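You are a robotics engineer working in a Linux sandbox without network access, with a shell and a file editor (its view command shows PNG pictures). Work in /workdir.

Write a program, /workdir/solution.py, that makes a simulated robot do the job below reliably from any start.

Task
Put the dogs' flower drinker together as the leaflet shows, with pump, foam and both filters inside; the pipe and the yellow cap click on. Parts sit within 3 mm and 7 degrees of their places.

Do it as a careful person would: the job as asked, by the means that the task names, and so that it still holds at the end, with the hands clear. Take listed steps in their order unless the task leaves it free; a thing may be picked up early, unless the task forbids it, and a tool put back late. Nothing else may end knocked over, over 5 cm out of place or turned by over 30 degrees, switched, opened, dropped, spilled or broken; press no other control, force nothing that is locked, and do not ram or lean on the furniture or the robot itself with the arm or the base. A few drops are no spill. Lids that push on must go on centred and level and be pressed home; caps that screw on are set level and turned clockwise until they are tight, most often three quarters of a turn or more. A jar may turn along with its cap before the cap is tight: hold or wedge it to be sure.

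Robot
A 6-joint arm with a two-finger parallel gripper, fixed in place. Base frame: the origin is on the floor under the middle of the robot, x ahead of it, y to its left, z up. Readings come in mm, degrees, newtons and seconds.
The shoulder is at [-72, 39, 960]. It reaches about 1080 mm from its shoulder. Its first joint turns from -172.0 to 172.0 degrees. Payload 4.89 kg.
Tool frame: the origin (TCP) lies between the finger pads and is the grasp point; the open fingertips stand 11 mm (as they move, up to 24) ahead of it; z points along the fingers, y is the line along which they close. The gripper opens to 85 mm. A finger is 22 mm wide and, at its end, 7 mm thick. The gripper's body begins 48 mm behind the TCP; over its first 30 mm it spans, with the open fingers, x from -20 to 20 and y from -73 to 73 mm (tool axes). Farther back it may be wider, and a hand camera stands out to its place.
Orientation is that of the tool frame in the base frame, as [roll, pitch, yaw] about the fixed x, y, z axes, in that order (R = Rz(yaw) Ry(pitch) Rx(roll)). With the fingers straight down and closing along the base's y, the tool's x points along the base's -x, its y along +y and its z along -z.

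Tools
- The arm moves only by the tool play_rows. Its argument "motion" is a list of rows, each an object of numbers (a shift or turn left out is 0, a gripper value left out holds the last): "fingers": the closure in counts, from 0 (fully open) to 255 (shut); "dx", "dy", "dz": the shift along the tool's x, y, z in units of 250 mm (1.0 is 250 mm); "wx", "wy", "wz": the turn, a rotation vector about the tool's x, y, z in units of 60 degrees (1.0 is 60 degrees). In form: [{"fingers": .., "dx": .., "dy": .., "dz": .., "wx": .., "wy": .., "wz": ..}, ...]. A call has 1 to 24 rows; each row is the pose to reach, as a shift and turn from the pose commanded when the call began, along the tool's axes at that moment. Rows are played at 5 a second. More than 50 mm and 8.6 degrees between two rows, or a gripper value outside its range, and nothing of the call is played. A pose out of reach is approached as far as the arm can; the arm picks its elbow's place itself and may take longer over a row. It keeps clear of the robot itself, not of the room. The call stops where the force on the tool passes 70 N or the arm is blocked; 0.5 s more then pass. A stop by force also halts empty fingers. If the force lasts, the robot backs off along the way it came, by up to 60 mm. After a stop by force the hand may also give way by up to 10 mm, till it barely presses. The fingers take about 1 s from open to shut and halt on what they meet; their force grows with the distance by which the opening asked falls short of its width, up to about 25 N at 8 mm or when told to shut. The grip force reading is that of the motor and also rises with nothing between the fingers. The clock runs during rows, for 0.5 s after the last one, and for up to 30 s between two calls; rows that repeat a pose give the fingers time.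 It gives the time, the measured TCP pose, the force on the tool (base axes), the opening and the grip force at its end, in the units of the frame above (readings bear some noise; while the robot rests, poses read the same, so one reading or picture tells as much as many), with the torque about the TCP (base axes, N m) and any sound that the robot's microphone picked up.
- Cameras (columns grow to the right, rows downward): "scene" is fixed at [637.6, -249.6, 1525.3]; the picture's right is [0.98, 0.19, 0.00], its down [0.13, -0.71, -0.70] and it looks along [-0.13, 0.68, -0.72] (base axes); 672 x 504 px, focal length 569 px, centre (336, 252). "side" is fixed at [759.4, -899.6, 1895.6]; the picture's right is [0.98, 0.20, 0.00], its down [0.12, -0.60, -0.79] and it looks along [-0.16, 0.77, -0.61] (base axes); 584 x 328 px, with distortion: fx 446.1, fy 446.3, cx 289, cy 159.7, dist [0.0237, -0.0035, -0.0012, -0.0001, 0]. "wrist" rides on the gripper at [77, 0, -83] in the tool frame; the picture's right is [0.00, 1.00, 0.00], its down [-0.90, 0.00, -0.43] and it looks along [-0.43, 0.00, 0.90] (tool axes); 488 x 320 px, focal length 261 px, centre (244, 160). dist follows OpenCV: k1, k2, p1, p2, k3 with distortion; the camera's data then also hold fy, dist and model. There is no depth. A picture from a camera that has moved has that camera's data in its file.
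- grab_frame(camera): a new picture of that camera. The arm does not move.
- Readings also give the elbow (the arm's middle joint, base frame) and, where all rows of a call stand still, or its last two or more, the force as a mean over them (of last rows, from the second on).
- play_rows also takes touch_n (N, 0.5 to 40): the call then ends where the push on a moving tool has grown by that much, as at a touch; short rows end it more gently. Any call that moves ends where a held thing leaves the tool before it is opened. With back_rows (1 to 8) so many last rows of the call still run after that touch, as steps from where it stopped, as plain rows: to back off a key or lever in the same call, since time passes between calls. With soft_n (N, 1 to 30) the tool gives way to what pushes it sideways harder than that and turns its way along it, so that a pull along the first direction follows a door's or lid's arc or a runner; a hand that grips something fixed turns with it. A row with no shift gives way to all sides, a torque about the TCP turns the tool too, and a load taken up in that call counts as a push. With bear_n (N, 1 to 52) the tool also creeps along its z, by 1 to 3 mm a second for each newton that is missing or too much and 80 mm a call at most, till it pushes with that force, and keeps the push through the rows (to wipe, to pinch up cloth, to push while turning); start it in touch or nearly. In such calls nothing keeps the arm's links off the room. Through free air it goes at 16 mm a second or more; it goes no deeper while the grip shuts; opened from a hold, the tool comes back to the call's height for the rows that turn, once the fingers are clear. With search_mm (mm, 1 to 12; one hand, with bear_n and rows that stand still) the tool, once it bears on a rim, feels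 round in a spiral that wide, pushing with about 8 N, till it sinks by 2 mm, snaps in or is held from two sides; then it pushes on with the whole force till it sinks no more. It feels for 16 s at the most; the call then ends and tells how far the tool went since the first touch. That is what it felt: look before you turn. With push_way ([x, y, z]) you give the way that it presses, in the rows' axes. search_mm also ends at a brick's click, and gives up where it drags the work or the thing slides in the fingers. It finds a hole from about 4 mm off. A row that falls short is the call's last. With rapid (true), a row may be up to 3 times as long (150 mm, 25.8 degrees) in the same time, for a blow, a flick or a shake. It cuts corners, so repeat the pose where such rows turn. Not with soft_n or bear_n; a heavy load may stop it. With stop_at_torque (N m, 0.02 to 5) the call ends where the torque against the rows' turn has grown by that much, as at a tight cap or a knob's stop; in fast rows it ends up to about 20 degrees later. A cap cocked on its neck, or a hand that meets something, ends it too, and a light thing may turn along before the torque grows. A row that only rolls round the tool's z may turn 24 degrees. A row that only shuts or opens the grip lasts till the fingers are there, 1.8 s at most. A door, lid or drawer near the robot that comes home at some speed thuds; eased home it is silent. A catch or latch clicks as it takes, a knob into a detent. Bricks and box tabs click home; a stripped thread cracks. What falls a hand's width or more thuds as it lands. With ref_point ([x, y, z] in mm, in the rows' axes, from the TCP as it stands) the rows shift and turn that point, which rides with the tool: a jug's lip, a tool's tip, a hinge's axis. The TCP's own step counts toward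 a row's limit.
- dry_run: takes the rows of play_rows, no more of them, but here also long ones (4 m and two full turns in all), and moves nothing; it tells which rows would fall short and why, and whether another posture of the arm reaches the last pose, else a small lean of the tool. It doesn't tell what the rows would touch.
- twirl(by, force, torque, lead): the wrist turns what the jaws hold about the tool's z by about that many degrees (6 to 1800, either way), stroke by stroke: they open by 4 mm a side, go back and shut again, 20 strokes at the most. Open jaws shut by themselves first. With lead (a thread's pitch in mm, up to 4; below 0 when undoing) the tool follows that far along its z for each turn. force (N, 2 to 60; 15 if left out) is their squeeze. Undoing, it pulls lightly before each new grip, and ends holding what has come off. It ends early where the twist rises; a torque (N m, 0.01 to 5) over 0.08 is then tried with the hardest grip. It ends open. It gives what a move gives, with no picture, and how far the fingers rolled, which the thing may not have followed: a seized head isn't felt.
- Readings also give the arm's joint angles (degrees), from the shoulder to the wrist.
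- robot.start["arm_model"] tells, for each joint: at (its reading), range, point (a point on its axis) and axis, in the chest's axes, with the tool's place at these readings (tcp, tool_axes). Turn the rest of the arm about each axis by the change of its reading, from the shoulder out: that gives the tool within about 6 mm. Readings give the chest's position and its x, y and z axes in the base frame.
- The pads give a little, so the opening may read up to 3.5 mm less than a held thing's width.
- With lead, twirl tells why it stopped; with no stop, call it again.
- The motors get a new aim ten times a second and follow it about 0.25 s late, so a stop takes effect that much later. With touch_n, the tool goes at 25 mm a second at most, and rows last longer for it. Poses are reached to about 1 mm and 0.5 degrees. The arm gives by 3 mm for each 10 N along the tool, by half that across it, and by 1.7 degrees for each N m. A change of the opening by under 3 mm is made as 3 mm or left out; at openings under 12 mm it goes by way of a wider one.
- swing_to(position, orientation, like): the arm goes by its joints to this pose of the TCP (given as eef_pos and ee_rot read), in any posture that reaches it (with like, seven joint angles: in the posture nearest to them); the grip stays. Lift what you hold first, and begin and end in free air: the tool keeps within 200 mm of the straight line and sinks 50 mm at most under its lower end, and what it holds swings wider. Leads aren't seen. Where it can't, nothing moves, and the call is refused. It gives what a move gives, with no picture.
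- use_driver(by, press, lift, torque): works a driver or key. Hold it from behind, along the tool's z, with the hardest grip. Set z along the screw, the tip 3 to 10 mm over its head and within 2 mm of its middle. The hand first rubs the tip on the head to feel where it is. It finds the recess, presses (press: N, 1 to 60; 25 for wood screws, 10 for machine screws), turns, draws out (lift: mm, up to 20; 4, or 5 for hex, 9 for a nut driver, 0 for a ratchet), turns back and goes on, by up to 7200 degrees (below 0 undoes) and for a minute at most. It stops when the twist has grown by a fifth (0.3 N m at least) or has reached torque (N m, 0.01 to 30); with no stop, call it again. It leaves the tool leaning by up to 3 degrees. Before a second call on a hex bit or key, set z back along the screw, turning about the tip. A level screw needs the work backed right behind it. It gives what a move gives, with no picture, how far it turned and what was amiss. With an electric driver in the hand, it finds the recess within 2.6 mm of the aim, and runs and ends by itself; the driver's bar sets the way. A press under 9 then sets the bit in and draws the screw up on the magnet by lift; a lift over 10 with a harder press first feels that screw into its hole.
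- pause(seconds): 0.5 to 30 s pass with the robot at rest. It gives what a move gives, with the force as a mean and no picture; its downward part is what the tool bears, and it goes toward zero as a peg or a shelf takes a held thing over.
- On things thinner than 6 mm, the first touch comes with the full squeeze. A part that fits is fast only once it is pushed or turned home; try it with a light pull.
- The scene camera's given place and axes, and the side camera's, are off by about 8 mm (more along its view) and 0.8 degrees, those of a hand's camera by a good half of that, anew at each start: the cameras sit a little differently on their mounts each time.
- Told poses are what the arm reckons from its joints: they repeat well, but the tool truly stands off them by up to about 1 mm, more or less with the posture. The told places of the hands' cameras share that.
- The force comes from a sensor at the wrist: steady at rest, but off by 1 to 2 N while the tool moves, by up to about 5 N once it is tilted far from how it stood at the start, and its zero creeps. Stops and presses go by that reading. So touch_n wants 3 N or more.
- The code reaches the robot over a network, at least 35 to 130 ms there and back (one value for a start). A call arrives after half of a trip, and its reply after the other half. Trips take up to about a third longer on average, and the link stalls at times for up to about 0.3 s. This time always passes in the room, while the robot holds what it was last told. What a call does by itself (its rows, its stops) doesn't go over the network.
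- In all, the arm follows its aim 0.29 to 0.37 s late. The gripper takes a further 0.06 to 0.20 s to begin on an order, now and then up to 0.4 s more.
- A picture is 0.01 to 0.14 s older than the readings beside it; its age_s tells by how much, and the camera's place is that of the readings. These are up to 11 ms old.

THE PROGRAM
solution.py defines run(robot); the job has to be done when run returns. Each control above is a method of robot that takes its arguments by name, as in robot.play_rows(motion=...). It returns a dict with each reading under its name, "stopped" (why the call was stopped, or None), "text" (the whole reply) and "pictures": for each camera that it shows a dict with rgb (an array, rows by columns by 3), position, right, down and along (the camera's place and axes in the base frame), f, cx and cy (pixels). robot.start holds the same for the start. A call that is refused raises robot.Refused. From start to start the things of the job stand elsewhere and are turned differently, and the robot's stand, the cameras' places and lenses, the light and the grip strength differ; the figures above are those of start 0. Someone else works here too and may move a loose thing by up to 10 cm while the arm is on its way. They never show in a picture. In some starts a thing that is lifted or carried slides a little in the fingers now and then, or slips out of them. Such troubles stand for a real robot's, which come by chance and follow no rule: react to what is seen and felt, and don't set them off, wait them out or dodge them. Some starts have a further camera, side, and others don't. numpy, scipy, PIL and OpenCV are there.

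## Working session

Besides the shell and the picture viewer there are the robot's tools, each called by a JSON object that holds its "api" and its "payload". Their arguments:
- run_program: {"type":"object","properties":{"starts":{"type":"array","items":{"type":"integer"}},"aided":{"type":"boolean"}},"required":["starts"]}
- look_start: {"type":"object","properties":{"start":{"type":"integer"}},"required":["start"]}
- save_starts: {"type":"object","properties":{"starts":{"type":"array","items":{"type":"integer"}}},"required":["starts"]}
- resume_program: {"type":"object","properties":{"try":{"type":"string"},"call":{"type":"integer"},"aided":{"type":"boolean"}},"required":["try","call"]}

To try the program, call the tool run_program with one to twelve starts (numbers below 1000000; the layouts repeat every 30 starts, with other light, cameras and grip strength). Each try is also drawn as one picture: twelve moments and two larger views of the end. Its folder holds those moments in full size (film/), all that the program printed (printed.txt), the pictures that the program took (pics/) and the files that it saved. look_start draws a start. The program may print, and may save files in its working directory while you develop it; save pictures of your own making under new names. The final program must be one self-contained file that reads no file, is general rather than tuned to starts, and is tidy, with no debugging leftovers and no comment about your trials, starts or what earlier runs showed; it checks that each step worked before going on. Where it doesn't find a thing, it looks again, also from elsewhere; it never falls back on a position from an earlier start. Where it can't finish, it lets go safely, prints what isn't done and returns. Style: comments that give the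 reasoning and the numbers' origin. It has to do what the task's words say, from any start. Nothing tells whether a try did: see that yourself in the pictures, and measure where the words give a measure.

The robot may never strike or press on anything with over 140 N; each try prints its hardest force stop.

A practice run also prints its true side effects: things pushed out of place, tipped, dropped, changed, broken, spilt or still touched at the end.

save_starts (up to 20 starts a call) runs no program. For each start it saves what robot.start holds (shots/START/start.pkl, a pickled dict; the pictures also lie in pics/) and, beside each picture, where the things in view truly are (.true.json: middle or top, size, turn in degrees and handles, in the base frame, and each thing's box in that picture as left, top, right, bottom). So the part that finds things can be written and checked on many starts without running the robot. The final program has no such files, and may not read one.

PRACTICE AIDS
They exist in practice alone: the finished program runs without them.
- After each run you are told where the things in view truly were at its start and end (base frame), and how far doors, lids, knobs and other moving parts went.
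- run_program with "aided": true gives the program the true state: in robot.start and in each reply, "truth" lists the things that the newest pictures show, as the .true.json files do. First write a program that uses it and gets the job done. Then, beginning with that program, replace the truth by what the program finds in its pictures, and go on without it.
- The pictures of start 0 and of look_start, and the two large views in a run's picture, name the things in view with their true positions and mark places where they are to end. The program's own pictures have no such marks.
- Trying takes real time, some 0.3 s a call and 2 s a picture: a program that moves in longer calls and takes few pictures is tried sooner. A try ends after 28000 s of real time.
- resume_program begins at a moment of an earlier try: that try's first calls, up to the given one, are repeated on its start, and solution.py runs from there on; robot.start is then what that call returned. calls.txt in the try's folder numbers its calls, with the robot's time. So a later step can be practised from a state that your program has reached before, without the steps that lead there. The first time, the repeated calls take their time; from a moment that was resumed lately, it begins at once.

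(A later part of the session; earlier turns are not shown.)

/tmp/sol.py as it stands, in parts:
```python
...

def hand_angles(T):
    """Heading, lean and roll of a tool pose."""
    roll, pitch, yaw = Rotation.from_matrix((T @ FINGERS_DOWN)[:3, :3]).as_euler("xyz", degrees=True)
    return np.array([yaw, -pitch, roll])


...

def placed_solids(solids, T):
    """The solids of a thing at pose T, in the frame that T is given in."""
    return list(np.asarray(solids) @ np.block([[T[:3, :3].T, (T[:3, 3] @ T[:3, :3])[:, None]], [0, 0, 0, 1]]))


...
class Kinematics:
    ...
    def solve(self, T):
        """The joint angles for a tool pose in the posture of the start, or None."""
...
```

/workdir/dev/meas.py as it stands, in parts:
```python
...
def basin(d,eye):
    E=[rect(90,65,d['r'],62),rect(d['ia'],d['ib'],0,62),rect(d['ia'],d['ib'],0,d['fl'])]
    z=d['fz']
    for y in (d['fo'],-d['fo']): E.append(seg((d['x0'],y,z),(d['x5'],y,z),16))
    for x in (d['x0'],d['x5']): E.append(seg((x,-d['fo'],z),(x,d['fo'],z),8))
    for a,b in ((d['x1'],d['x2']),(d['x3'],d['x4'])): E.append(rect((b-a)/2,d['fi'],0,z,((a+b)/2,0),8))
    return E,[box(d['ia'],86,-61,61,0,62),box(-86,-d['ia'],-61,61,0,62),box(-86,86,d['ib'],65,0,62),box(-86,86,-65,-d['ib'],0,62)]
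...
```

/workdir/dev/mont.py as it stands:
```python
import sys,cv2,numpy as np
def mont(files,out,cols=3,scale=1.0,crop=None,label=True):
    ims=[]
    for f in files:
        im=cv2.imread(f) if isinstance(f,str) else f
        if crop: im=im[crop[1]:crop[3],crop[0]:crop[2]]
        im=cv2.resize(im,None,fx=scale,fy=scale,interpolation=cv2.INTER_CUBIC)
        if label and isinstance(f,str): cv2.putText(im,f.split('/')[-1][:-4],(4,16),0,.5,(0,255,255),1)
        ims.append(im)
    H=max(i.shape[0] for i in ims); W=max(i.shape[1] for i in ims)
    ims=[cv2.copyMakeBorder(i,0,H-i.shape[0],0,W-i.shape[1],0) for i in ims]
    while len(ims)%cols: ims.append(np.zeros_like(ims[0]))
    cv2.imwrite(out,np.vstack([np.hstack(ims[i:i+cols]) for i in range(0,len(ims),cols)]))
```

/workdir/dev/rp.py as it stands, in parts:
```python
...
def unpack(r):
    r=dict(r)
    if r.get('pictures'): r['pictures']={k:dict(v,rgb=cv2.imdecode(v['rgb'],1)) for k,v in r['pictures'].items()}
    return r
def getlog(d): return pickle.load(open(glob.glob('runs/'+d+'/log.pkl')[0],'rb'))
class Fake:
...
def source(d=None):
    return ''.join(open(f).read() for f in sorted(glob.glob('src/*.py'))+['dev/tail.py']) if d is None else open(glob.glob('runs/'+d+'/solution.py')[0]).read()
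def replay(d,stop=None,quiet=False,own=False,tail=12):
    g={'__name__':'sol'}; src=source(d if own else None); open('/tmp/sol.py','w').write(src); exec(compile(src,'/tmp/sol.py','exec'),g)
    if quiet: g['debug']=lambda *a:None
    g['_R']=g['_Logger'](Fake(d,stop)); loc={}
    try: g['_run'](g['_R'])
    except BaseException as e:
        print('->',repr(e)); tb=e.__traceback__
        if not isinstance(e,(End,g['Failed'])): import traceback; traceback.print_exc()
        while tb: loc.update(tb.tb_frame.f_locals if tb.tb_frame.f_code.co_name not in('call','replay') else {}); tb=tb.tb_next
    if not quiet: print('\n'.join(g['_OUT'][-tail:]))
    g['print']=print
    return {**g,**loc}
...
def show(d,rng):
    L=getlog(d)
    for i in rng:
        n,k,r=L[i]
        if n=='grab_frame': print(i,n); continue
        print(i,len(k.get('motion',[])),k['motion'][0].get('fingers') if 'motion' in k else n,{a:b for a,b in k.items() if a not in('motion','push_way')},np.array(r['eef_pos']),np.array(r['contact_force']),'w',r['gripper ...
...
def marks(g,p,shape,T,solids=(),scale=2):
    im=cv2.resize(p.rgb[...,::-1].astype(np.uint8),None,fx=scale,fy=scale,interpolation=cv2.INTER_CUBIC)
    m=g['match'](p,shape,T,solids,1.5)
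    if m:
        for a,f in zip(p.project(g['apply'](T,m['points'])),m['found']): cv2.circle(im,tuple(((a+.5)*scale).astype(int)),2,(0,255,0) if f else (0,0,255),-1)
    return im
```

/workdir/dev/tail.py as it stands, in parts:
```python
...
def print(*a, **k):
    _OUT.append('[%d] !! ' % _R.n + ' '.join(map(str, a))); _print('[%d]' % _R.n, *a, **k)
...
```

View /workdir/v/a.png

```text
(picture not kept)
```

```bash
cd /workdir && sed -n '1,/^\[125\]/p' runs/017_start7/debug.txt | grep -v "firm\|survey\|refresh" | cut -c1-190
```

```text
[1] basin basin m1.00 s1.00 c1.88 v1.00 at [584.5 428.2 751.6] err [ 12.5  18.2 -19.4] tilt 0/1
[1] leaflet  m0.88 s0.88 c1.43 v1.00
[3] calibrate basin m0.87 s0.87 c1.64 v1.00 at [573.  412.2 765.3] err [ 1.   2.2 -5.7] tilt 0/0
[5] calibrate basin m0.98 s0.98 c1.80 v0.93 at [571.5 412.  766.5] err [-0.5  2.  -4.5] tilt 0/1
[7] calibrate basin m0.93 s0.93 c1.83 v1.00 at [570.4 410.9 766.1] err [-1.6  0.9 -4.9] tilt 0/0
[9] calibrate basin m0.91 s0.91 c1.90 v0.98 at [571.9 411.2 769.7] err [-0.1  1.2 -1.3] tilt 0/0
[11] calibrate basin m0.96 s0.96 c1.90 v0.93 at [572.3 410.8 770.3] err [ 0.3  0.8 -0.7] tilt 0/0
[13] calibrate basin m0.91 s0.91 c1.72 v1.00 at [572.1 410.7 770.2] err [ 0.1  0.7 -0.8] tilt 0/0
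[13] calibrated basin m0.00 s0.00 c0.00 v0.00 at [572.  410.8 770. ] err [ 0.   0.8 -1. ] tilt 0/0 [0.85, 0.98, 0.93, 0.91, 0.94, 0.94] [ 1.6 -0.8 -3.8  0.  -0.4  0.5]
[17] tray  m0.95 s0.95 c1.43 v0.89
[17] tray  m0.85 s0.85 c1.39 v0.97
[19] close foam m0.97 s0.97 c1.39 v1.00 at [312.4 432.  761. ] err [-0.6 -0.   2. ] tilt 0/2
[21] settle foam m0.96 s0.96 c1.08 v1.00 at [312.9 432.8 758. ] err [-0.1  0.8 -1. ] tilt 0/0 free 0.89 [ 0.3 -0.6  1.1 -2.3 -1.  -0. ] True
[24] grip foam 28.3 [-26.7   0.   -0. ] [ 0.1 -0.3  0.1] 0.0
[28] held slid foam m0.94 s0.98 c1.19 v0.72 at [516.6 394.6 839.4] err [-0.4  1.6  2.4] tilt 0/3 [ 0.7  0.3 -3.4  0.  -3.2  0.3]
[28] follow basin m0.37 s0.81 c2.28 v0.34 at [572.5 410.8 770. ] err [ 0.5  0.8 -1. ] tilt 0/0 [ 0.4 -0.2  0.   0.  -0.   0. ] False
[30] down foam [ 0.2 -0.5 -3.8  0.  -0.2 -0.1] 0.0 
[33] down foam [ 0.3  2.5 -1.4  0.  -0.2 -0.2] 0.3 
[38] follow basin m0.66 s0.78 c1.82 v0.63 at [572.8 410.9 770. ] err [ 0.8  0.9 -1. ] tilt 0/0 [ 0.4  0.1  0.   0.  -0.   0. ] False
[38] seated foam m0.95 s0.95 c1.41 v1.00 at [516.7 394.5 762.9] err [-0.3  1.5 -0.1] tilt 0/2 [-0.2  0.6  0.8  0.  -1.8 -0.1]
[40] close pump m0.92 s0.92 c1.38 v1.00 at [244.6 572.8 758.8] err [-0.4  0.8 -5.2] tilt 0/0
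[42] settle pump m0.92 s0.92 c1.05 v1.00 at [244.7 573.2 758. ] err [-0.3  1.2 -6. ] tilt 0/0 free 0.92 [-0.4 -0.   0.2 -0.2  1.5 -0. ] True
[45] grip pump 36.0 [51.6  0.  -0. ] [0.3 0.1 0. ] 0.0
[48] held slid pump m0.47 s0.67 c0.70 v0.79 at [566.2 409.2 837.5] err [ 1.2  1.2 -1.5] tilt 0/4 [ 2.2 -0.8 -2.1 -0.4 -3.8 -0.6]
[48] follow basin m0.64 s0.95 c2.11 v0.50 at [572.5 410.8 770. ] err [ 0.5  0.8 -1. ] tilt 0/0 [-0.3 -0.  -0.  -0.   0.  -0. ] False
[50] down pump [ 0.5 -0.1 -5.9 -0.2 -0.2  0.1] 0.5 
[53] down pump [ 1.3  0.  -5.2 -0.1 -0.3  0. ] -0.1 
[56] down pump [ 1.8 -0.7 -5.  -0.6 -1.3 -1.8] 2.2 
[59] down pump [ 0.1  0.2 -4.6  0.1 -0.4 -4.8] 0.1 
[62] down pump [-2.3  1.8 -4.7 -0.4 -0.8 -6.1] -0.1 
[65] down pump [-5.1  3.4 -4.9 -0.  -0.4 -6.1] 0.3 
[66] !! Trying again: there is no free way.
[73] close pump m0.87 s0.87 c1.41 v1.00 at [244.5 573.3 758.6] err [-0.5  0.3 -5.4] tilt 0/0
[75] settle pump m0.96 s0.96 c1.04 v1.00 at [244.8 574.  758. ] err [-0.2  1.  -6. ] tilt 0/0 free 0.91 [-0.4 -0.   0.7 -0.2  1.5 -0. ] True
[78] grip pump 36.0 [51.1  0.   0. ] [0.2 0.5 0.3] 0.0
[81] held slid pump m0.61 s0.74 c0.82 v0.84 at [565.7 409.3 837.1] err [ 0.7  1.3 -4.9] tilt 0/1 [ 1.4 -0.9 -1.2 -0.3 -0.3  0.4]
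[81] follow basin m0.46 s0.72 c2.23 v0.48 at [573.6 409.8 770. ] err [ 7.6  3.8 -1. ] tilt 0/0 [ 0.7 -1.2 -0.  -0.   0.   5.3] False
[81] !! Trying again: the pump has slid too far in the fingers.
[87] close pump m0.85 s0.85 c1.39 v1.00 at [244.2 575.2 758.9] err [-0.8  1.2 -5.1] tilt 0/0
[89] settle pump m0.95 s0.95 c1.43 v1.00 at [244.7 575.5 758. ] err [-0.3  1.5 -6. ] tilt 0/0 free 0.89 [-0.3  0.   0.4  0.1  1.3  0. ] True
[92] grip pump 36.0 [-128.9  -20.    -0. ] [ 0.5 -0.6  0.1] 47.0
[96] held slid pump m0.96 s0.96 c1.23 v0.81 at [566.3 407.5 836. ] err [-0.7  1.5 -4. ] tilt 4/2 [-0.2  1.2 -0.1 -0.  -2.2  0. ]
[96] follow basin m0.46 s0.65 c2.14 v0.53 at [572.8 409.6 770.3] err [ 6.8  3.6 -0.7] tilt 0/0 [-0.7  0.1  0.2  0.1 -0.2 -0.1] True
[98] down pump [ 3.5 -0.  -9.6  0.2  0.1  0.1] 1.2 
[101] down pump [  2.8  -0.9 -10.1  -0.1  -0.1   0.1] 1.1 
[104] down pump [  1.7  -1.6 -10.6  -0.2   0.1   0.1] 1.6 
[107] down pump [ 5.8 -0.1 -8.8 -0.4  0.7  1.1] 1.1 
[110] down pump [ 7.  -0.6 -8.5 -0.4  0.6  1.1] 1.6 
[112] down pump [ 7.5 -0.6  1.8 -0.2  1.3  0.4] 1.0 
[117] follow basin m0.56 s0.61 c1.78 v0.70 at [572.4 409.3 770.1] err [ 6.4  4.3 -0.9] tilt 0/0 [-0.6  0.   0.1  0.3 -0.   0.2] True
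[117] seated pump m0.42 s0.42 c1.12 v1.00 at [565.3 406.4 763.1] err [ 6.3  4.4 -4.9] tilt 0/1 [ 0.2 -0.2  1.1 -0.2  0.7 -1.6]
[117] !! Trying again: the pump does not sit right.
[119] close pump m0.32 s0.88 c1.43 v1.00 at [558.  403.3 763.2] err [-1.   1.3 -4.8] tilt 0/0
[122] search pump m1.00 s1.00 c1.25 v0.75 at [556.9 402.5 766.3] err [-2.1  0.5 -1.7] tilt 0/178
[124] examine above pump m0.66 s0.72 c1.37 v1.00 at [557.7 401.  774.3] err [-1.3 -1.   6.3] tilt 0/170
[126] examine pump m0.59 s0.74 c1.26 v0.95 at [558.4 405.  762.6] err [-0.6  3.  -5.4] tilt 0/173
[126] search pump m0.45 s0.70 c1.37 v1.00 at [723.5 509.7 770.8] err [164.5 107.7   2.8] tilt 0/69
[128] examine above pump m0.45 s0.65 c1.31 v1.00 at [715.6 514.7 772.7] err [156.6 112.7   4.7] tilt 0/87
[130] search pump m0.96 s0.99 c1.31 v0.74 at [557.3 402.7 765.8] err [-1.7  0.7 -2.2] tilt 0/179
[132] examine above pump m0.57 s0.73 c1.26 v0.89 at [559.1 404.7 766.6] err [ 0.1  2.7 -1.4] tilt 0/167
[134] examine pump m0.56 s0.67 c1.08 v1.00 at [558.2 401.2 776.2] err [-0.8 -0.8  8.2] tilt 0/170
[134] search pump m0.95 s0.99 c1.32 v0.72 at [558.  403.  764.6] err [-1.   1.  -3.4] tilt 0/178
[136] examine above pump m0.60 s0.69 c1.36 v0.90 at [561.1 402.9 763.2] err [ 2.1  0.9 -4.8] tilt 0/162
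[138] examine pump m0.64 s0.80 c1.24 v0.98 at [558.2 405.  763.6] err [-0.8  3.  -4.4] tilt 0/173
[138] !! Trying again: no grasp works where it lies.
[140] close pump m0.53 s0.61 c1.27 v1.00 at [555.8 404.8 768.7] err [-3.2  2.8  0.7] tilt 0/174
[143] examine above pump m0.82 s0.92 c1.43 v1.00 at [556.9 400.5 774. ] err [-2.1 -1.5  6. ] tilt 0/173
[145] examine pump m0.62 s0.84 c1.32 v0.92 at [558.4 405.  761.4] err [-0.6  3.  -6.6] tilt 0/175
[145] !! Trying again: no grasp works where it lies.
[147] close pump m0.41 s0.85 c1.40 v0.97 at [558.1 405.  763.6] err [-0.9  3.  -4.4] tilt 0/174
[150] search pump m0.88 s1.00 c1.31 v0.66 at [560.1 403.9 757.9] err [  1.1   1.9 -10.1] tilt 0/0
[152] examine above pump m0.62 s0.77 c1.00 v0.92 at [561.2 403.7 765.2] err [ 2.2  1.7 -2.8] tilt 0/160
[154] examine pump m0.63 s0.84 c1.31 v0.68 at [557.8 406.  760.8] err [-1.2  4.  -7.2] tilt 0/170
[154] !! Trying again: no grasp works where it lies.
[156] close pump m0.47 s0.75 c1.24 v0.98 at [552.4 403.4 763.9] err [-6.6  1.4 -4.1] tilt 0/171
[159] examine above pump m0.71 s0.84 c1.32 v0.90 at [559.9 404.2 767. ] err [ 0.9  2.2 -1. ] tilt 0/166
[161] examine pump m0.58 s0.79 c1.21 v0.93 at [558.3 405.1 762.7] err [-0.7  3.1 -5.3] tilt 0/175
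[163] search pump m0.87 s0.97 c1.29 v0.67 at [559.9 404.1 758.1] err [ 0.9  2.1 -9.9] tilt 0/0
[165] examine above pump m0.65 s0.72 c1.12 v0.78 at [559.4 402.1 770. ] err [0.4 0.1 2. ] tilt 0/21
[167] examine pump m0.59 s0.76 c1.31 v0.95 at [558.8 403.  762.1] err [-0.2  1.  -5.9] tilt 0/178
[167] search pump m0.87 s0.97 c1.29 v0.67 at [559.9 404.  758.1] err [ 0.9  2.  -9.9] tilt 0/0
[169] examine above pump m0.68 s0.76 c1.22 v0.84 at [561.5 405.  763.4] err [ 2.5  3.  -4.6] tilt 0/20
[171] examine pump m0.72 s0.88 c1.29 v0.76 at [558.4 404.  762.1] err [-0.6  2.  -5.9] tilt 0/2
[173] settle pump m0.89 s0.99 c1.31 v0.68 at [558.4 404.1 761.9] err [-0.6  2.1 -6.1] tilt 0/2 free 0.91 [ 0.1  0.5  7.9  1.9 -0.3 -0. ] False
[176] grip pump 36.5 [21.9  0.3  1.9] [ 0.2 -0.5 -0.1] 0.0
[180] held slid pump m0.59 s0.82 c0.72 v0.86 at [565.7 406.5 837.5] err [-0.3  1.5 -4.5] tilt 2/1 [-0.5  0.1 -1.2  0.8 -1.2 -0.4]
[180] follow basin m0.55 s0.67 c1.74 v0.62 at [573.  409.3 770.2] err [ 7.   4.3 -0.8] tilt 0/0 [ 0.5 -0.3  0.2  0.1  0.1 -0.1] True
[182] down pump [ -0.6   0.3 -10.5  -0.1  -0.    0.1] 0.1 
[185] down pump [ -1.7  -1.5 -10.3  -0.2  -0.5  -0.2] 0.6 
[188] down pump [ -3.3  -2.1 -10.3  -0.1  -0.2   0.1] 0.4 
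[191] down pump [ -1.6   0.5 -10.1  -0.1  -0.2   0.1] 0.5 
[195] down pump [  0.2  -0.3 -10.1   0.1  -0.    0.3] 0.5 
[199] down pump [  1.8   1.2 -10.1  -0.1  -0.    0.1] 1.0 
[203] held slid pump m0.60 s0.83 c0.71 v0.84 at [565.3 406.3 838.5] err [-0.7  1.3 -2.5] tilt 1/2 [ 0.6  0.3 -2.3 -0.1 -2.4  0. ]
[203] follow basin m0.56 s0.70 c1.78 v0.60 at [572.8 409.3 770. ] err [ 6.8  4.3 -1. ] tilt 0/0 [-0.1 -0.1  0.  -0.   0.   0. ] False
[205] down pump [ -0.   -0.2 -10.1   0.1   0.1  -0.2] 1.0 
[209] down pump [ -0.9  -1.4 -10.1   0.1   0.1   0.1] 1.1 
[212] down pump [-2.3 -2.5 -9.9  0.2  0.  -0.1] 0.5 
[215] down pump [ -4.9  -1.7 -10.2   0.2   0.1   0.1] 0.1 
[218] down pump [-3.7 -2.3 -9.8  0.2 -0.3  0.3] 0.2 
[221] down pump [-2.9 -3.8 -9.8  0.1 -0.2 -0.1] 0.5 
[221] !! Trying again: the pump did not go home.
[229] close pump m0.95 s0.95 c1.41 v1.00 at [288.1 488.6 759.6] err [-0.9  0.6 -4.4] tilt 0/1
[231] settle pump m0.85 s0.85 c1.06 v1.00 at [288.8 489.4 758. ] err [-0.2  1.4 -6. ] tilt 0/0 free 0.83 [ 0.2  0.1 -0.   0.3 -0.7  0. ] True
[234] grip pump 36.0 [-45.6   0.   -0. ] [0.5 0.  0. ] 0.0
[238] held slid pump m0.56 s0.86 c0.65 v0.80 at [565.8 407.2 837. ] err [-0.2  1.2 -5. ] tilt 0/2 [-0.6  1.1 -1.4  0.1 -1.6  0.4]
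[238] follow basin m0.55 s0.67 c1.69 v0.62 at [573.1 409.5 770.1] err [ 7.1  4.5 -0.9] tilt 0/0 [0.3 0.2 0.1 0.2 0.1 0.1] True
[240] down pump [  0.7  -0.3 -10.8   0.1  -0.3   0.3] 0.9 
[243] down pump [ -0.6  -1.3 -10.7  -0.   -0.3   0.2] 0.5 
[247] down pump [ -2.1  -2.8 -10.4  -0.   -0.3   0.3] 0.2 
[250] down pump [ -0.4   0.8 -10.5  -0.   -0.4  -0. ] 0.1 
[253] down pump [  1.    0.3 -10.3   0.1  -0.2  -0. ] 0.3 
[255] down pump [ 7.   0.2 -1.1 -0.  -0.5  0.3] 0.5 
[260] follow basin m0.58 s0.65 c1.75 v0.66 at [572.8 409.4 770.2] err [ 6.8  4.4 -0.8] tilt 0/0 [-0.2 -0.1  0.2  0.1  0.   0.1] True
[260] seated pump m0.57 s0.57 c1.09 v1.00 at [564.6 406.6 762.2] err [ 5.6  3.6 -5.8] tilt 0/1 [-0.7  0.7  0.2  0.9  0.1 -0.4]
[262] close pipe m0.86 s0.90 c1.30 v1.00 at [390.8 490.2 754. ] err [-0.2  1.2  2. ] tilt 93/91
[264] settle pipe m0.92 s0.92 c1.26 v0.96 at [390.9 489.8 755.3] err [-0.1  0.8  3.3] tilt 93/92 free 0.86 [-2.8  0.  -0.2  0.  -1.1 -0. ] False
[267] grip pipe 13.9 [ -9.1 -37.1  -0. ] [1.  0.1 2.2] 73.0
[267] !! Trying again: the fingers missed the pipe.
[271] search pipe m0.85 s0.87 c1.26 v1.00 at [391.  491.2 753.6] err [0.  0.2 1.6] tilt 93/93
[273] examine above pipe m0.83 s0.88 c1.29 v1.00 at [390.5 492.3 754.3] err [-0.5  1.3  2.3] tilt 93/93
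[275] examine pipe m0.78 s0.84 c1.31 v1.00 at [390.1 492.5 751.2] err [-0.9  1.5 -0.8] tilt 93/93
[277] settle pipe m0.87 s0.87 c1.33 v1.00 at [390.2 492.4 751.8] err [-0.8  1.4 -0.2] tilt 93/93 free 0.86 [ 0.8 -0.   0.  -0.  -1.4  0.4] True
[280] grip pipe 13.9 [-8.3 -0.2  0.4] [0.  0.3 0.1] 10.0
[288] close pipe m0.89 s0.91 c1.28 v1.00 at [353.5 510.4 753.3] err [-0.5  1.4  1.3] tilt 93/92
[290] settle pipe m0.90 s0.90 c1.30 v1.00 at [353.9 510.5 751.8] err [-0.1  1.5 -0.2] tilt 93/93 free 0.91 [ 0.3 -0.  -0.  -0.  -2.1  0. ] True
[293] grip pipe 13.9 [-49.8 -40.2   0. ] [ 0.1 -0.7 -0.3] 5.333333333333333
[297] held slid pipe m0.68 s0.68 c1.19 v0.78 at [571.4 408.9 861.6] err [-1.6  0.9 -1.4] tilt 1/1 [ 0.4  0.7 -1.4 -0.2 -1.4  0.2]
[297] follow basin m0.53 s0.83 c2.32 v0.48 at [567.  407.3 769.2] err [ 1.   2.3 -1.8] tilt 0/0 [-6.3  0.4 -0.8  0.3  0.2  0.1] True
[299] down pipe [-0.8  0.2 -0.4  0.2 -0.2  0.2] 0.8 
[300] push pipe [ 1.1  0.3  0.7  0.2 -1.4  0. ] 17.8 snap
[306] follow basin m0.78 s0.79 c2.18 v0.74 at [566.1 406.8 769. ] err [ 0.1  1.8 -2. ] tilt 0/1 [-1.  -0.  -1.   0.5  0.2 -0.1] True
[306] seated pipe m0.68 s0.68 c1.33 v1.00 at [565.8 407.  817.1] err [-1.2  1.  -0.9] tilt 0/1 [-0.6  0.2  0.   0.2  0.7  0. ]
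[308] close pan m0.98 s0.98 c1.27 v0.95 at [384.4 626.7 760.2] err [-0.6  0.7  0.2] tilt 0/0
[310] settle pan m0.97 s0.97 c1.33 v1.00 at [384.4 626.9 759.5] err [-0.6  0.9 -0.5] tilt 0/0 free 0.98 [-0.   0.1  0.5  0.2  0.2  0. ] True
[313] grip pan 30.7 [59.8  0.   0. ] [-0.   0.3 -0.3] 0
[316] held slid pan m0.82 s0.94 c1.24 v0.66 at [566.2 406.9 893.7] err [ 0.2  0.9 -0.3] tilt 0/0 [-0.  -0.3 -0.4  0.   0.  -0. ]
[316] follow basin m0.09 s0.50 c1.50 v0.14 at [566.5 406.9 770.4] err [ 0.5  1.9 -0.6] tilt 0/0 [ 0.5 -0.4  0.4 -0.   0.   0.8] True
[318] down pan [ -0.   -0.  -57.1  -0.2  -0.3  -0.1] 0.5 
[320] down pan [ 1.4  0.6 -0.1  0.  -0.3 -0.4] 2.2 
[325] seated pan m0.92 s0.92 c1.31 v0.89 at [565.4 405.5 809.8] err [-0.6  1.5 -0.2] tilt 0/0 [-1.1 -1.1  0.3  0.5  0.   0. ]
[327] close filter m0.91 s0.91 c1.41 v1.00 at [648.5 228.1 749.2] err [-0.5  1.1 -1.8] tilt 0/1
[329] settle filter m0.86 s0.86 c1.02 v1.00 at [648.7 228.3 750. ] err [-0.3  1.3 -1. ] tilt 0/0 free 0.89 [-0.3  0.   0.6  0.3  2.5  0. ] True
[332] grip filter 49.9 [41. -0.  0.] [0.1 0.1 0.1] 0
[336] held slid filter m0.78 s0.78 c1.35 v0.83 at [519.5 388.7 884.2] err [ 0.5  1.7 -0.8] tilt 0/0 [-0.6  0.6  0.4 -0.  -0.2 -0. ]
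[336] follow pan m0.64 s0.92 c1.41 v0.52 at [565.7 405.5 809.5] err [-0.3  1.5 -0.5] tilt 0/0 [-0.8 -1.3  0.   0.  -0.   0.1] False
[338] down filter [-0.4  0.3  0.3  0.2  0.1 -0.1] 0.0 
[343] follow pan m0.98 s0.98 c1.19 v0.76 at [565.8 405.6 809.5] err [-0.2  1.6 -0.5] tilt 0/0 [ 0.1  0.1  0.   0.  -0.  -0. ] False
[343] seated filter m1.00 s1.00 c1.43 v1.00 at [519.5 386.4 805.6] err [ 0.5  1.4 -0.4] tilt 0/1 [-0.1 -0.1 -0.4  0.1  0.8 -0. ]
[345] close filter m0.94 s0.94 c1.41 v1.00 at [641.6 147.8 750.3] err [-0.4  0.8 -0.7] tilt 0/1
[347] settle filter m0.80 s0.80 c1.41 v1.00 at [641.3 148.2 750. ] err [-0.7  1.2 -1. ] tilt 0/0 free 0.88 [ 0.  -0.  -0.8 -0.2 -0.3 -0. ] True
[350] grip filter 49.9 [-44.8  -0.    0. ] [-0.2  0.2  0. ] 0
[353] held slid filter m0.85 s0.85 c1.43 v0.83 at [614.1 425.4 884.1] err [ 0.1  1.4 -0.9] tilt 0/0 [-1.4  0.5  0.4  0.   0.1  0.1]
[353] follow pan m0.69 s0.97 c1.17 v0.54 at [564.8 405.9 809.5] err [-1.2  1.9 -0.5] tilt 0/0 [-0.8  0.6  0.   0.  -0.  -0.1] False
[355] down filter [ 0.5  0.3  0.2 -0.1 -0.3  0.2] 0.5 
[360] follow pan m0.95 s0.95 c1.17 v0.76 at [565.  405.9 809.5] err [-1.   1.9 -0.5] tilt 0/0 [ 0.2 -0.   0.   0.  -0.  -0.1] False
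[360] seated filter m1.00 s1.00 c1.43 v1.00 at [611.4 424.9 806. ] err [-0.6  0.9  0. ] tilt 0/1 [-0.1 -0.  -0.   0.3  0.7  0.1]
[362] close deck m0.97 s0.97 c1.43 v1.00 at [781.2 255.3 754.6] err [-0.8  1.3 -0.4] tilt 0/0
[364] settle deck m0.93 s0.93 c1.39 v1.00 at [781.5 255.6 754. ] err [-0.5  1.6 -1. ] tilt 0/0 free 0.97 [-0.1 -0.   0.7 -0.2  0.3  0. ] True
[367] grip deck 43.9 [14.7 -0.   0. ] [-0.1 -0.2 -0.4] 0
[371] held slid deck m0.34 s0.40 c1.41 v0.64 at [565.  406.1 885.9] err [-1.   0.1  0.9] tilt 0/1 [ 0.5  0.3  2.  -0.2 -0.8  1.8]
[371] !! Trying again: the deck does not lie in the fingers as it should.
[377] close deck m0.99 s0.99 c1.43 v1.00 at [781.3 255.8 754.4] err [-0.7  0.8 -0.6] tilt 0/0
[379] settle deck m0.97 s0.97 c1.39 v1.00 at [781.2 256.3 754. ] err [-0.8  1.3 -1. ] tilt 0/0 free 0.98 [-0.  -0.   0.3 -0.1  0.3 -0. ] True
[382] grip deck 43.9 [19.4 -0.   0. ] [-0.2 -0.2 -0.2] 0
[386] held slid deck m0.77 s0.91 c1.43 v0.63 at [565.  406.4 889.3] err [0.  0.4 0.3] tilt 0/0 [-0.1 -0.1 -1.   0.  -0.2  0.2]
[386] follow pan m0.19 s1.00 c1.43 v0.15 at [565.2 405.4 809.5] err [-0.8  1.4 -0.5] tilt 0/0 [-0.  -0.6 -0.   0.   0.   0.1] False
[388] down deck [ -0.1  -0.5 -19.2   0.2  -0.1  -0.1] 0.0 
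[391] down deck [ -0.4  -1.6 -18.6   0.3  -0.1   0.2] -0.4 
[393] down deck [-0.1 -1.5 -0.4 -0.  -0.3  0.2] -0.3 
[398] seated deck m0.95 s0.95 c1.34 v0.92 at [566.3 406.  824.4] err [-0.7  1.  -0.6] tilt 0/1 [ 1.1 -0.4  0.3  0.5  0.2  0. ]
[400] close daisy m1.00 s1.00 c1.40 v1.00 at [749.4 117.5 750.4] err [-0.6  1.5 -0.6] tilt 0/0
[402] settle daisy m0.99 s0.99 c1.24 v1.00 at [750.1 117.6 750. ] err [ 0.1  1.6 -1. ] tilt 0/0 free 1.00 [-0.1 -0.   1.3 -0.3  0.5  0. ] True
[405] grip daisy 57.1 [22.2  0.  -0. ] [0.3 0.2 0.3] 0.0
[408] held slid daisy m0.70 s0.70 c1.17 v0.93 at [564.2 406.  886.6] err [-1.8  0.   1.6] tilt 0/0 [ 1.1  0.4 -2.9  0.2  0.1  8.5]
[408] follow deck m0.56 s0.87 c1.43 v0.48 at [565.9 406.2 824. ] err [-1.1  1.2 -1. ] tilt 0/0 [ 1.  -0.1  0.   0.   0.  -0.1] False
[410] down daisy [ -0.3  -0.3 -16.3   0.2   0.1   0.1] -0.4 
[412] down daisy [ 0.1 -0.7 -2.3  0.3 -0.6  0.1] 0.0 
[417] follow deck m0.93 s0.93 c1.43 v0.82 at [566.  406.3 824. ] err [-1.   1.3 -1. ] tilt 0/0 [ 0.1  0.   0.   0.  -0.   0. ] False
[417] seated daisy m0.88 s0.88 c1.10 v1.00 at [566.7 406.5 843. ] err [-0.3  1.5 -0. ] tilt 0/1 [ 0.7 -0.1  0.9 -0.5  0.5 -0.7]
[419] close cap m0.61 s0.89 c1.43 v1.00 at [667.1  93.  751.3] err [ 0.1  2.  -0.7] tilt 0/3
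[422] examine above cap m0.96 s0.96 c1.43 v1.00 at [667.4  93.8 745.2] err [ 0.4  2.8 -6.8] tilt 0/175
[424] examine cap m0.94 s0.94 c1.43 v1.00 at [667.2  93.6 743.6] err [ 0.2  2.6 -8.4] tilt 0/178
[424] !! Trying again: no grasp works where it lies.
[426] close cap m0.97 s0.97 c1.43 v1.00 at [667.2  93.5 743.6] err [ 0.2  2.5 -8.4] tilt 0/178
[426] !! Trying again: no grasp works where it lies.
[429] close cap m0.98 s0.98 c1.43 v1.00 at [667.3  93.4 744. ] err [ 0.3  2.4 -8. ] tilt 0/178
[429] !! Trying again: no grasp works where it lies.
[432] close cap m0.95 s0.95 c1.43 v1.00 at [667.3  93.5 743.7] err [ 0.3  2.5 -8.3] tilt 0/178
[432] !! Trying again: no grasp works where it lies.
[435] close cap
[438] search cap m0.95 s0.95 c1.43 v1.00 at [667.7  93.1 748.6] err [ 0.7  2.1 -3.4] tilt 0/161
[440] examine above cap m0.94 s0.94 c1.43 v1.00 at [668.1  93.9 744.1] err [ 1.1  2.9 -7.9] tilt 0/174
[442] examine cap m0.90 s0.90 c1.43 v1.00 at [667.3  93.5 743.7] err [ 0.3  2.5 -8.3] tilt 0/178
[442] !! Trying again: no grasp works where it lies.
[444] close cap m0.94 s0.94 c1.43 v1.00 at [667.4  93.7 743.4] err [ 0.4  2.7 -8.6] tilt 0/178
[444] !! Trying again: no grasp works where it lies.
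[447] close cap
[450] examine above cap m0.94 s0.94 c1.43 v1.00 at [667.3  93.7 744.3] err [ 0.3  2.7 -7.7] tilt 0/175
[452] examine cap m0.93 s0.93 c1.43 v1.00 at [667.2  93.5 744. ] err [ 0.2  2.5 -8. ] tilt 0/178
[452] !! Trying again: no grasp works where it lies.
[454] close cap m0.97 s0.97 c1.43 v1.00 at [667.2  93.5 744. ] err [ 0.2  2.5 -8. ] tilt 0/178
[454] !! Trying again: no grasp works where it lies.
[457] close cap m0.48 s0.48 c1.43 v1.00 at [667.2  94.5 744.2] err [ 0.2  3.5 -7.8] tilt 0/179
[460] examine above cap m0.91 s0.91 c1.43 v1.00 at [667.4  93.6 747.2] err [ 0.4  2.6 -4.8] tilt 0/175
[462] examine cap m0.94 s0.94 c1.43 v1.00 at [667.2  93.3 743.9] err [ 0.2  2.3 -8.1] tilt 0/179
[462] !! Trying again: no grasp works where it lies.
[464] close cap m0.94 s0.94 c1.43 v1.00 at [667.3  93.6 743.3] err [ 0.3  2.6 -8.7] tilt 0/179
[464] !! Trying again: no grasp works where it lies.
[467] close cap
[470] examine above cap m0.76 s0.80 c1.34 v1.00 at [667.2  93.2 747.7] err [ 0.2  2.2 -4.3] tilt 0/163
[472] examine cap m0.94 s0.94 c1.43 v1.00 at [667.1  93.4 744.1] err [ 0.1  2.4 -7.9] tilt 0/178
[472] !! Trying again: no grasp works where it lies.
[474] close cap m0.95 s0.95 c1.43 v1.00 at [667.   93.6 744. ] err [-0.   2.6 -8. ] tilt 0/178
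[474] !! Trying again: no grasp works where it lies.
[474] !! Giving up: the cap could not be fitted. Not fitted: cap.
[474] !! cpu 265 calls 474
```

```bash
cd /workdir && export OMP_NUM_THREADS=1 && cat > /tmp/t.py <<'E'
import sys; sys.path[:0]=['dev']
from rp import *
d='017_start7'
L=getlog(d)
show(d,list(range(29,34))+list(range(49,62)))
for i in (31,51,54,57): print(L[i][2]['stopped'])
for i in (38,48,73): print([(t['name'][-5:],t['centre'],t['yaw'],t['tilt']) for t in L[i][2]['truth'] if t['name'][-4:] in('pump','asin','foam')])
g=replay(d,stop=49,quiet=True); b=g['bench']; h=g['hold']; p=g['picture']
im=marks(g,p,g['PUMP'],g['arm'].T@h.T,scale=3); im2=marks(g,p,g['BASIN'],b.basin,g['placed_solids'](g['PUMP'].solids,g['arm'].T@h.T),scale=3)
cv2.imwrite('v/a.png',np.hstack([im[150:900,350:1100],im2[150:900,350:1100]]))
E
rm -f v/a.png; python3 /tmp/t.py | cut -c1-260
```

```text
29 1 None {} [518.6 394.2 845.7] [-0.1  0.   0.4] w 28.3 g 9.0 t 72.7  
30 15 None {'touch_n': 6} [519.1 393.5 783.2] [ 0.3 -0.5  0. ] w 28.3 g 8.8 t 76.3 stopped in row 15: the force on the tool changed by as much  
31 5 None {'bear_n': 9, 'search_mm': 2} [518.6 395.1 780.7] [-1.7 -3.5  9.6] w 28.3 g 9.8 t 93.6  
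32 2 None {} [518.  396.3 780.8] [-0.7 -0.1  2.4] w 28.3 g 9.2 t 94.7  
33 2 None {'touch_n': 6} [518.  396.3 780.8] [ 0.4 -0.1  0.3] w 28.3 g 9.2 t 95.8 stopped in row 2: the force on the tool changed by as much a 
49 1 None {} [562.1 407.9 847. ] [ 0.1 -0.6 -0.7] w 36.0 g 31.9 t 121.1  
50 15 None {'touch_n': 6} [562.  407.  786.3] [ 0.  -0.1  0.5] w 36.0 g 31.3 t 124.7 stopped in row 15: the force on the tool changed by as much  
51 5 None {'bear_n': 9, 'search_mm': 2} [562.4 407.4 786.2] [-3.2  0.   7.4] w 36.0 g 32.0 t 141.9  
52 2 None {} [562.8 407.2 786.1] [-2.6  0.   3.4] w 36.0 g 32.2 t 143.0  
53 2 None {'touch_n': 6} [562.8 407.1 785.7] [ 0.1 -0.5 -0.1] w 36.0 g 31.8 t 144.1 stopped in row 2: the force on the tool changed by as much a 
54 5 None {'bear_n': 9, 'search_mm': 2} [562.8 407.6 785.6] [-8.2 -7.7  7.4] w 36.0 g 31.9 t 161.4  
55 2 None {} [562.9 407.9 785.6] [-4.7 -7.3  2.2] w 36.0 g 31.6 t 162.5  
56 2 None {'touch_n': 6} [563.1 408.  785.5] [-4.8 -4.7  2.2] w 36.0 g 31.8 t 163.6 stopped in row 2: the force on the tool changed by as much a 
57 5 None {'bear_n': 9, 'search_mm': 3} [561.9 406.7 785.2] [-2.5  1.8  8.2] w 36.0 g 32.1 t 180.7  
58 2 None {} [561.8 406.6 785.3] [-1.4  4.7  4.1] w 36.0 g 31.4 t 181.7  
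59 2 None {'touch_n': 6} [561.8 406.6 785. ] [1.  2.5 0.1] w 36.0 g 32.0 t 182.8 stopped in row 2: the force on the tool changed by as much a 
60 5 None {'bear_n': 9, 'search_mm': 4} [560.2 404.6 784.9] [ 5.8 -5.1  6.2] w 36.0 g 31.9 t 200.1  
61 2 None {} [559.8 404.6 785. ] [ 5.5 -5.4  2.2] w 36.0 g 31.5 t 201.2  
None
None
None
None
[('basin', [572.0, 410.0, 771.0], 17.0, 0), (' pump', [245.0, 572.0, 764.0], -128.0, 0), (' foam', [517.0, 393.0, 763.0], 17.0, 0)]
[('basin', [572.0, 410.0, 771.0], 17.0, 0), (' pump', [565.0, 408.0, 839.0], 17.0, 0), (' foam', [517.0, 393.0, 763.0], 17.0, 0)]
[('basin', [566.0, 406.0, 771.0], 22.0, 0), (' pump', [245.0, 573.0, 764.0], -129.0, 0), (' foam', [513.0, 384.0, 763.0], 22.0, 0)]
-> End('end')
```

View /workdir/v/a.png

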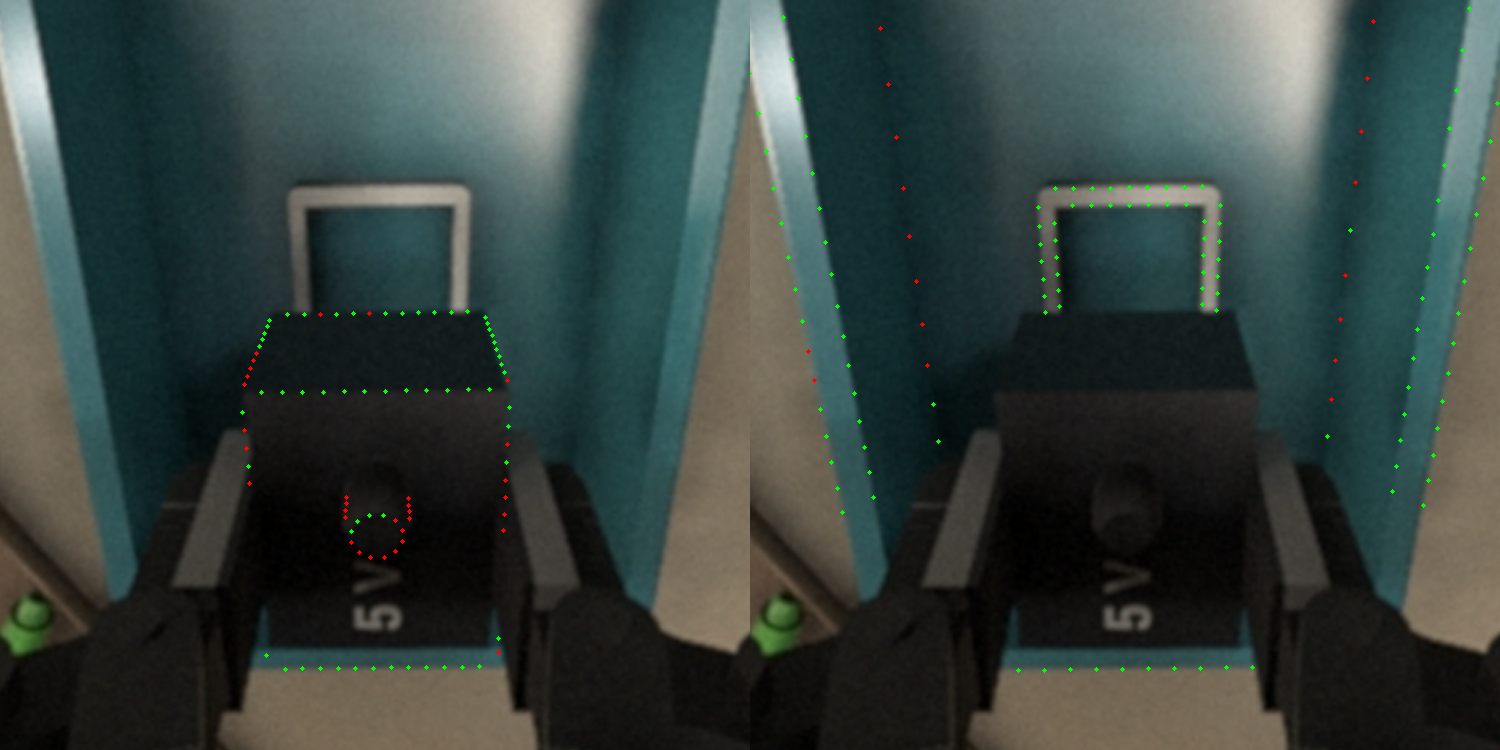

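```bash
cd /workdir && export OMP_NUM_THREADS=1 && cat > /tmp/t.py <<'E'
import sys; sys.path[:0]=['dev']
from rp import *
import io,contextlib
d='017_start7'
g=replay(d,stop=66,quiet=True); arm=g['arm']; b=g['bench']; f=g['fitter']
print([k for k in ('goal','seat','hover') if k in g]); 
import traceback
hold=f.hold; goal=g['raised'](b.basin@g['seat'],g['hover'])@g['inverse'](hold.T)
print(g['hand_angles'](arm.T),g['hand_angles'](goal),arm.joints, arm.kinematics.limits[5], arm.kinematics.solve(arm.T), arm.kinematics.solve(goal))
L=getlog(d); print([L[i][0] for i in range(64,70)]); show(d,range(64,70))
E
python3 /tmp/t.py | cut -c1-260; grep -E "^\[(48|81|371|408)\] held" runs/017_start7/debug.txt | cut -c1-170
```

```text
-> End('end')
['goal', 'seat', 'hover']
[-157.6   -3.5    0.2] [-163.7   -3.9   -0.2] [  27.    35.1  102.   140.6   90.5 -175.4] [-175.  175.] None [  27.2   29.3   98.8  131.9   90.5 -169.1]
['play_rows', 'play_rows', 'play_rows', 'play_rows', 'play_rows', 'play_rows']
64 2 None {} [557.8 402.3 784.9] [7.6 2.7 2.9] w 36.0 g 31.7 t 220.6  
65 2 None {'touch_n': 6} [557.7 402.1 785. ] [4.3 2.6 0.3] w 36.0 g 31.8 t 221.7 stopped in row 2: the force on the tool changed by as much a 
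66 3 None {} [555.4 401.4 809.9] [-0.1 -0.2 -1.7] w 36.0 g 31.9 t 223.1  
67 3 None {} [555.3 401.2 834.6] [ 0.  -0.4 -1.3] w 36.0 g 31.9 t 224.7  
68 22 None {} [245.3 572.1 803. ] [ 0.2 -0.2 -0.8] w 36.0 g 31.5 t 229.8  
69 7 None {'touch_n': 3} [246.  574.6 781.1] [-0.6  0.   0.3] w 36.0 g 31.4 t 231.9 stopped in row 7: the force on the tool changed by as much a 
[48] held slid pump m0.47 s0.67 c0.70 v0.79 at [566.2 409.2 837.5] err [ 1.2  1.2 -1.5] tilt 0/4 [ 2.2 -0.8 -2.1 -0.4 -3.8 -0.6]
[48] held firm pump m0.36 s0.55 c0.64 v0.75 at [563.9 408.1 835.9] err [-1.1  0.1 -3.1] tilt 0/0 [-0.7 -0.4 -0.5 -0.  -0.   0. ]
[81] held slid pump m0.61 s0.74 c0.82 v0.84 at [565.7 409.3 837.1] err [ 0.7  1.3 -4.9] tilt 0/1 [ 1.4 -0.9 -1.2 -0.3 -0.3  0.4]
[81] held firm pump m0.39 s0.45 c0.85 v0.86 at [564.7 408.7 836.1] err [-0.3  0.7 -5.9] tilt 0/0 [ 0.3 -0.5 -0.2 -0.1 -0.1  0.1]
[371] held slid deck m0.34 s0.40 c1.41 v0.64 at [565.  406.1 885.9] err [-1.   0.1  0.9] tilt 0/1 [ 0.5  0.3  2.  -0.2 -0.8  1.8]
[371] held firm deck m0.35 s0.41 c1.39 v0.64 at [564.9 405.  887.1] err [-1.1 -1.   2.1] tilt 0/0 [ 1.5  0.3  0.7  0.  -0.  -0.1]
[408] held slid daisy m0.70 s0.70 c1.17 v0.93 at [564.2 406.  886.6] err [-1.8  0.   1.6] tilt 0/0 [ 1.1  0.4 -2.9  0.2  0.1  8.5]
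[408] held firm daisy m0.59 s0.59 c1.05 v0.93 at [565.6 407.4 884.4] err [-0.4  1.4 -0.6] tilt 0/0 [-0.8  0.5 -0.7 -0.  -0.1 -0. ]
```

```bash
cd /workdir && export OMP_NUM_THREADS=1 && mkdir -p dev/cases && cat > dev/harvest.py <<'E'
"""dump every inspect/follow/settle situation of recorded runs"""
import sys,os,io,contextlib; sys.path[:0]=['dev']
from rp import *
def pk(p): return dict(rgb=cv2.imencode('.png',p.rgb.astype(np.uint8))[1],f=p.f,cx=p.centre[0]+.5,cy=p.centre[1]+.5,told=p.told,corr=p.camera.correction.copy(),gain=p.camera.gain.copy(),fingers=p.fingers)
for d in sys.argv[1:]:
    if os.path.exists('dev/cases/%s.pkl'%d): continue
    g={'__name__':'sol'}; exec(source(d),g); cases=[]
    def debug(what,part,s,*more):
        L=sys._getframe(1).f_locals; R=g['_R']
        if what=='held slid': cases.append(dict(kind='held',n=R.n,name=part.shape.name,tool=L['tool'].copy(),T=L['hold'].T.copy(),opening=L['self'].arm.opening,pic=pk(L['picture']),truth=R.truth,basin=L['self'].bench.basin.copy()))
        if what=='follow': cases.append(dict(kind='follow',n=R.n,name=part.shape.name,place=L['place'].copy() if 'place' in L else None,solids=list(L['solids'])+list(L['covers']),pics=[pk(p) for p in L['pictures']],truth=R.truth,support=s.support))
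    g['debug']=debug; g['_R']=g['_Logger'](Fake(d))
    try:
        with contextlib.redirect_stdout(io.StringIO()): g['_run'](g['_R'])
    except BaseException as e: print(d,repr(e))
    pickle.dump(cases,open('dev/cases/%s.pkl'%d,'wb')); print(d,len(cases))
E
ls runs/017_start7 | head; (timeout 550 python3 dev/harvest.py 017_start7 017_start15 017_start17 016_start5 016_start6 014_start10 014_start11 012_start16 > /tmp/o1 2>&1 & timeout 550 python3 dev/harvest.py 017_start18 016_start13 016_start14 014_start3 014_start4 014_start5 014_start7 014_start9 014_start12 012_start29 > /tmp/o2 2>&1; wait); cat /tmp/o1 /tmp/o2 | cut -c1-150
```

```text
calls.txt
debug.txt
film
film.png
log.pkl
pics
printed.txt
solution.py
017_start7 34
017_start15 23
017_start17 26
016_start5 25
016_start6 25
014_start10 25
014_start11 26
012_start16 28
<string>:1270: UserWarning: Gimbal lock detected. Setting third angle to zero since it is not possible to uniquely determine all angles.
<string>:1258: UserWarning: Gimbal lock detected. Setting third angle to zero since it is not possible to uniquely determine all angles.
017_start18 22
016_start13 16
016_start14 25
014_start3 26
014_start4 27
014_start5 Failed('the daisy could not be fitted')
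014_start5 29
014_start7 Failed('the pipe could not be fitted')
014_start7 27
014_start9 26
014_start12 26
012_start29 25
```

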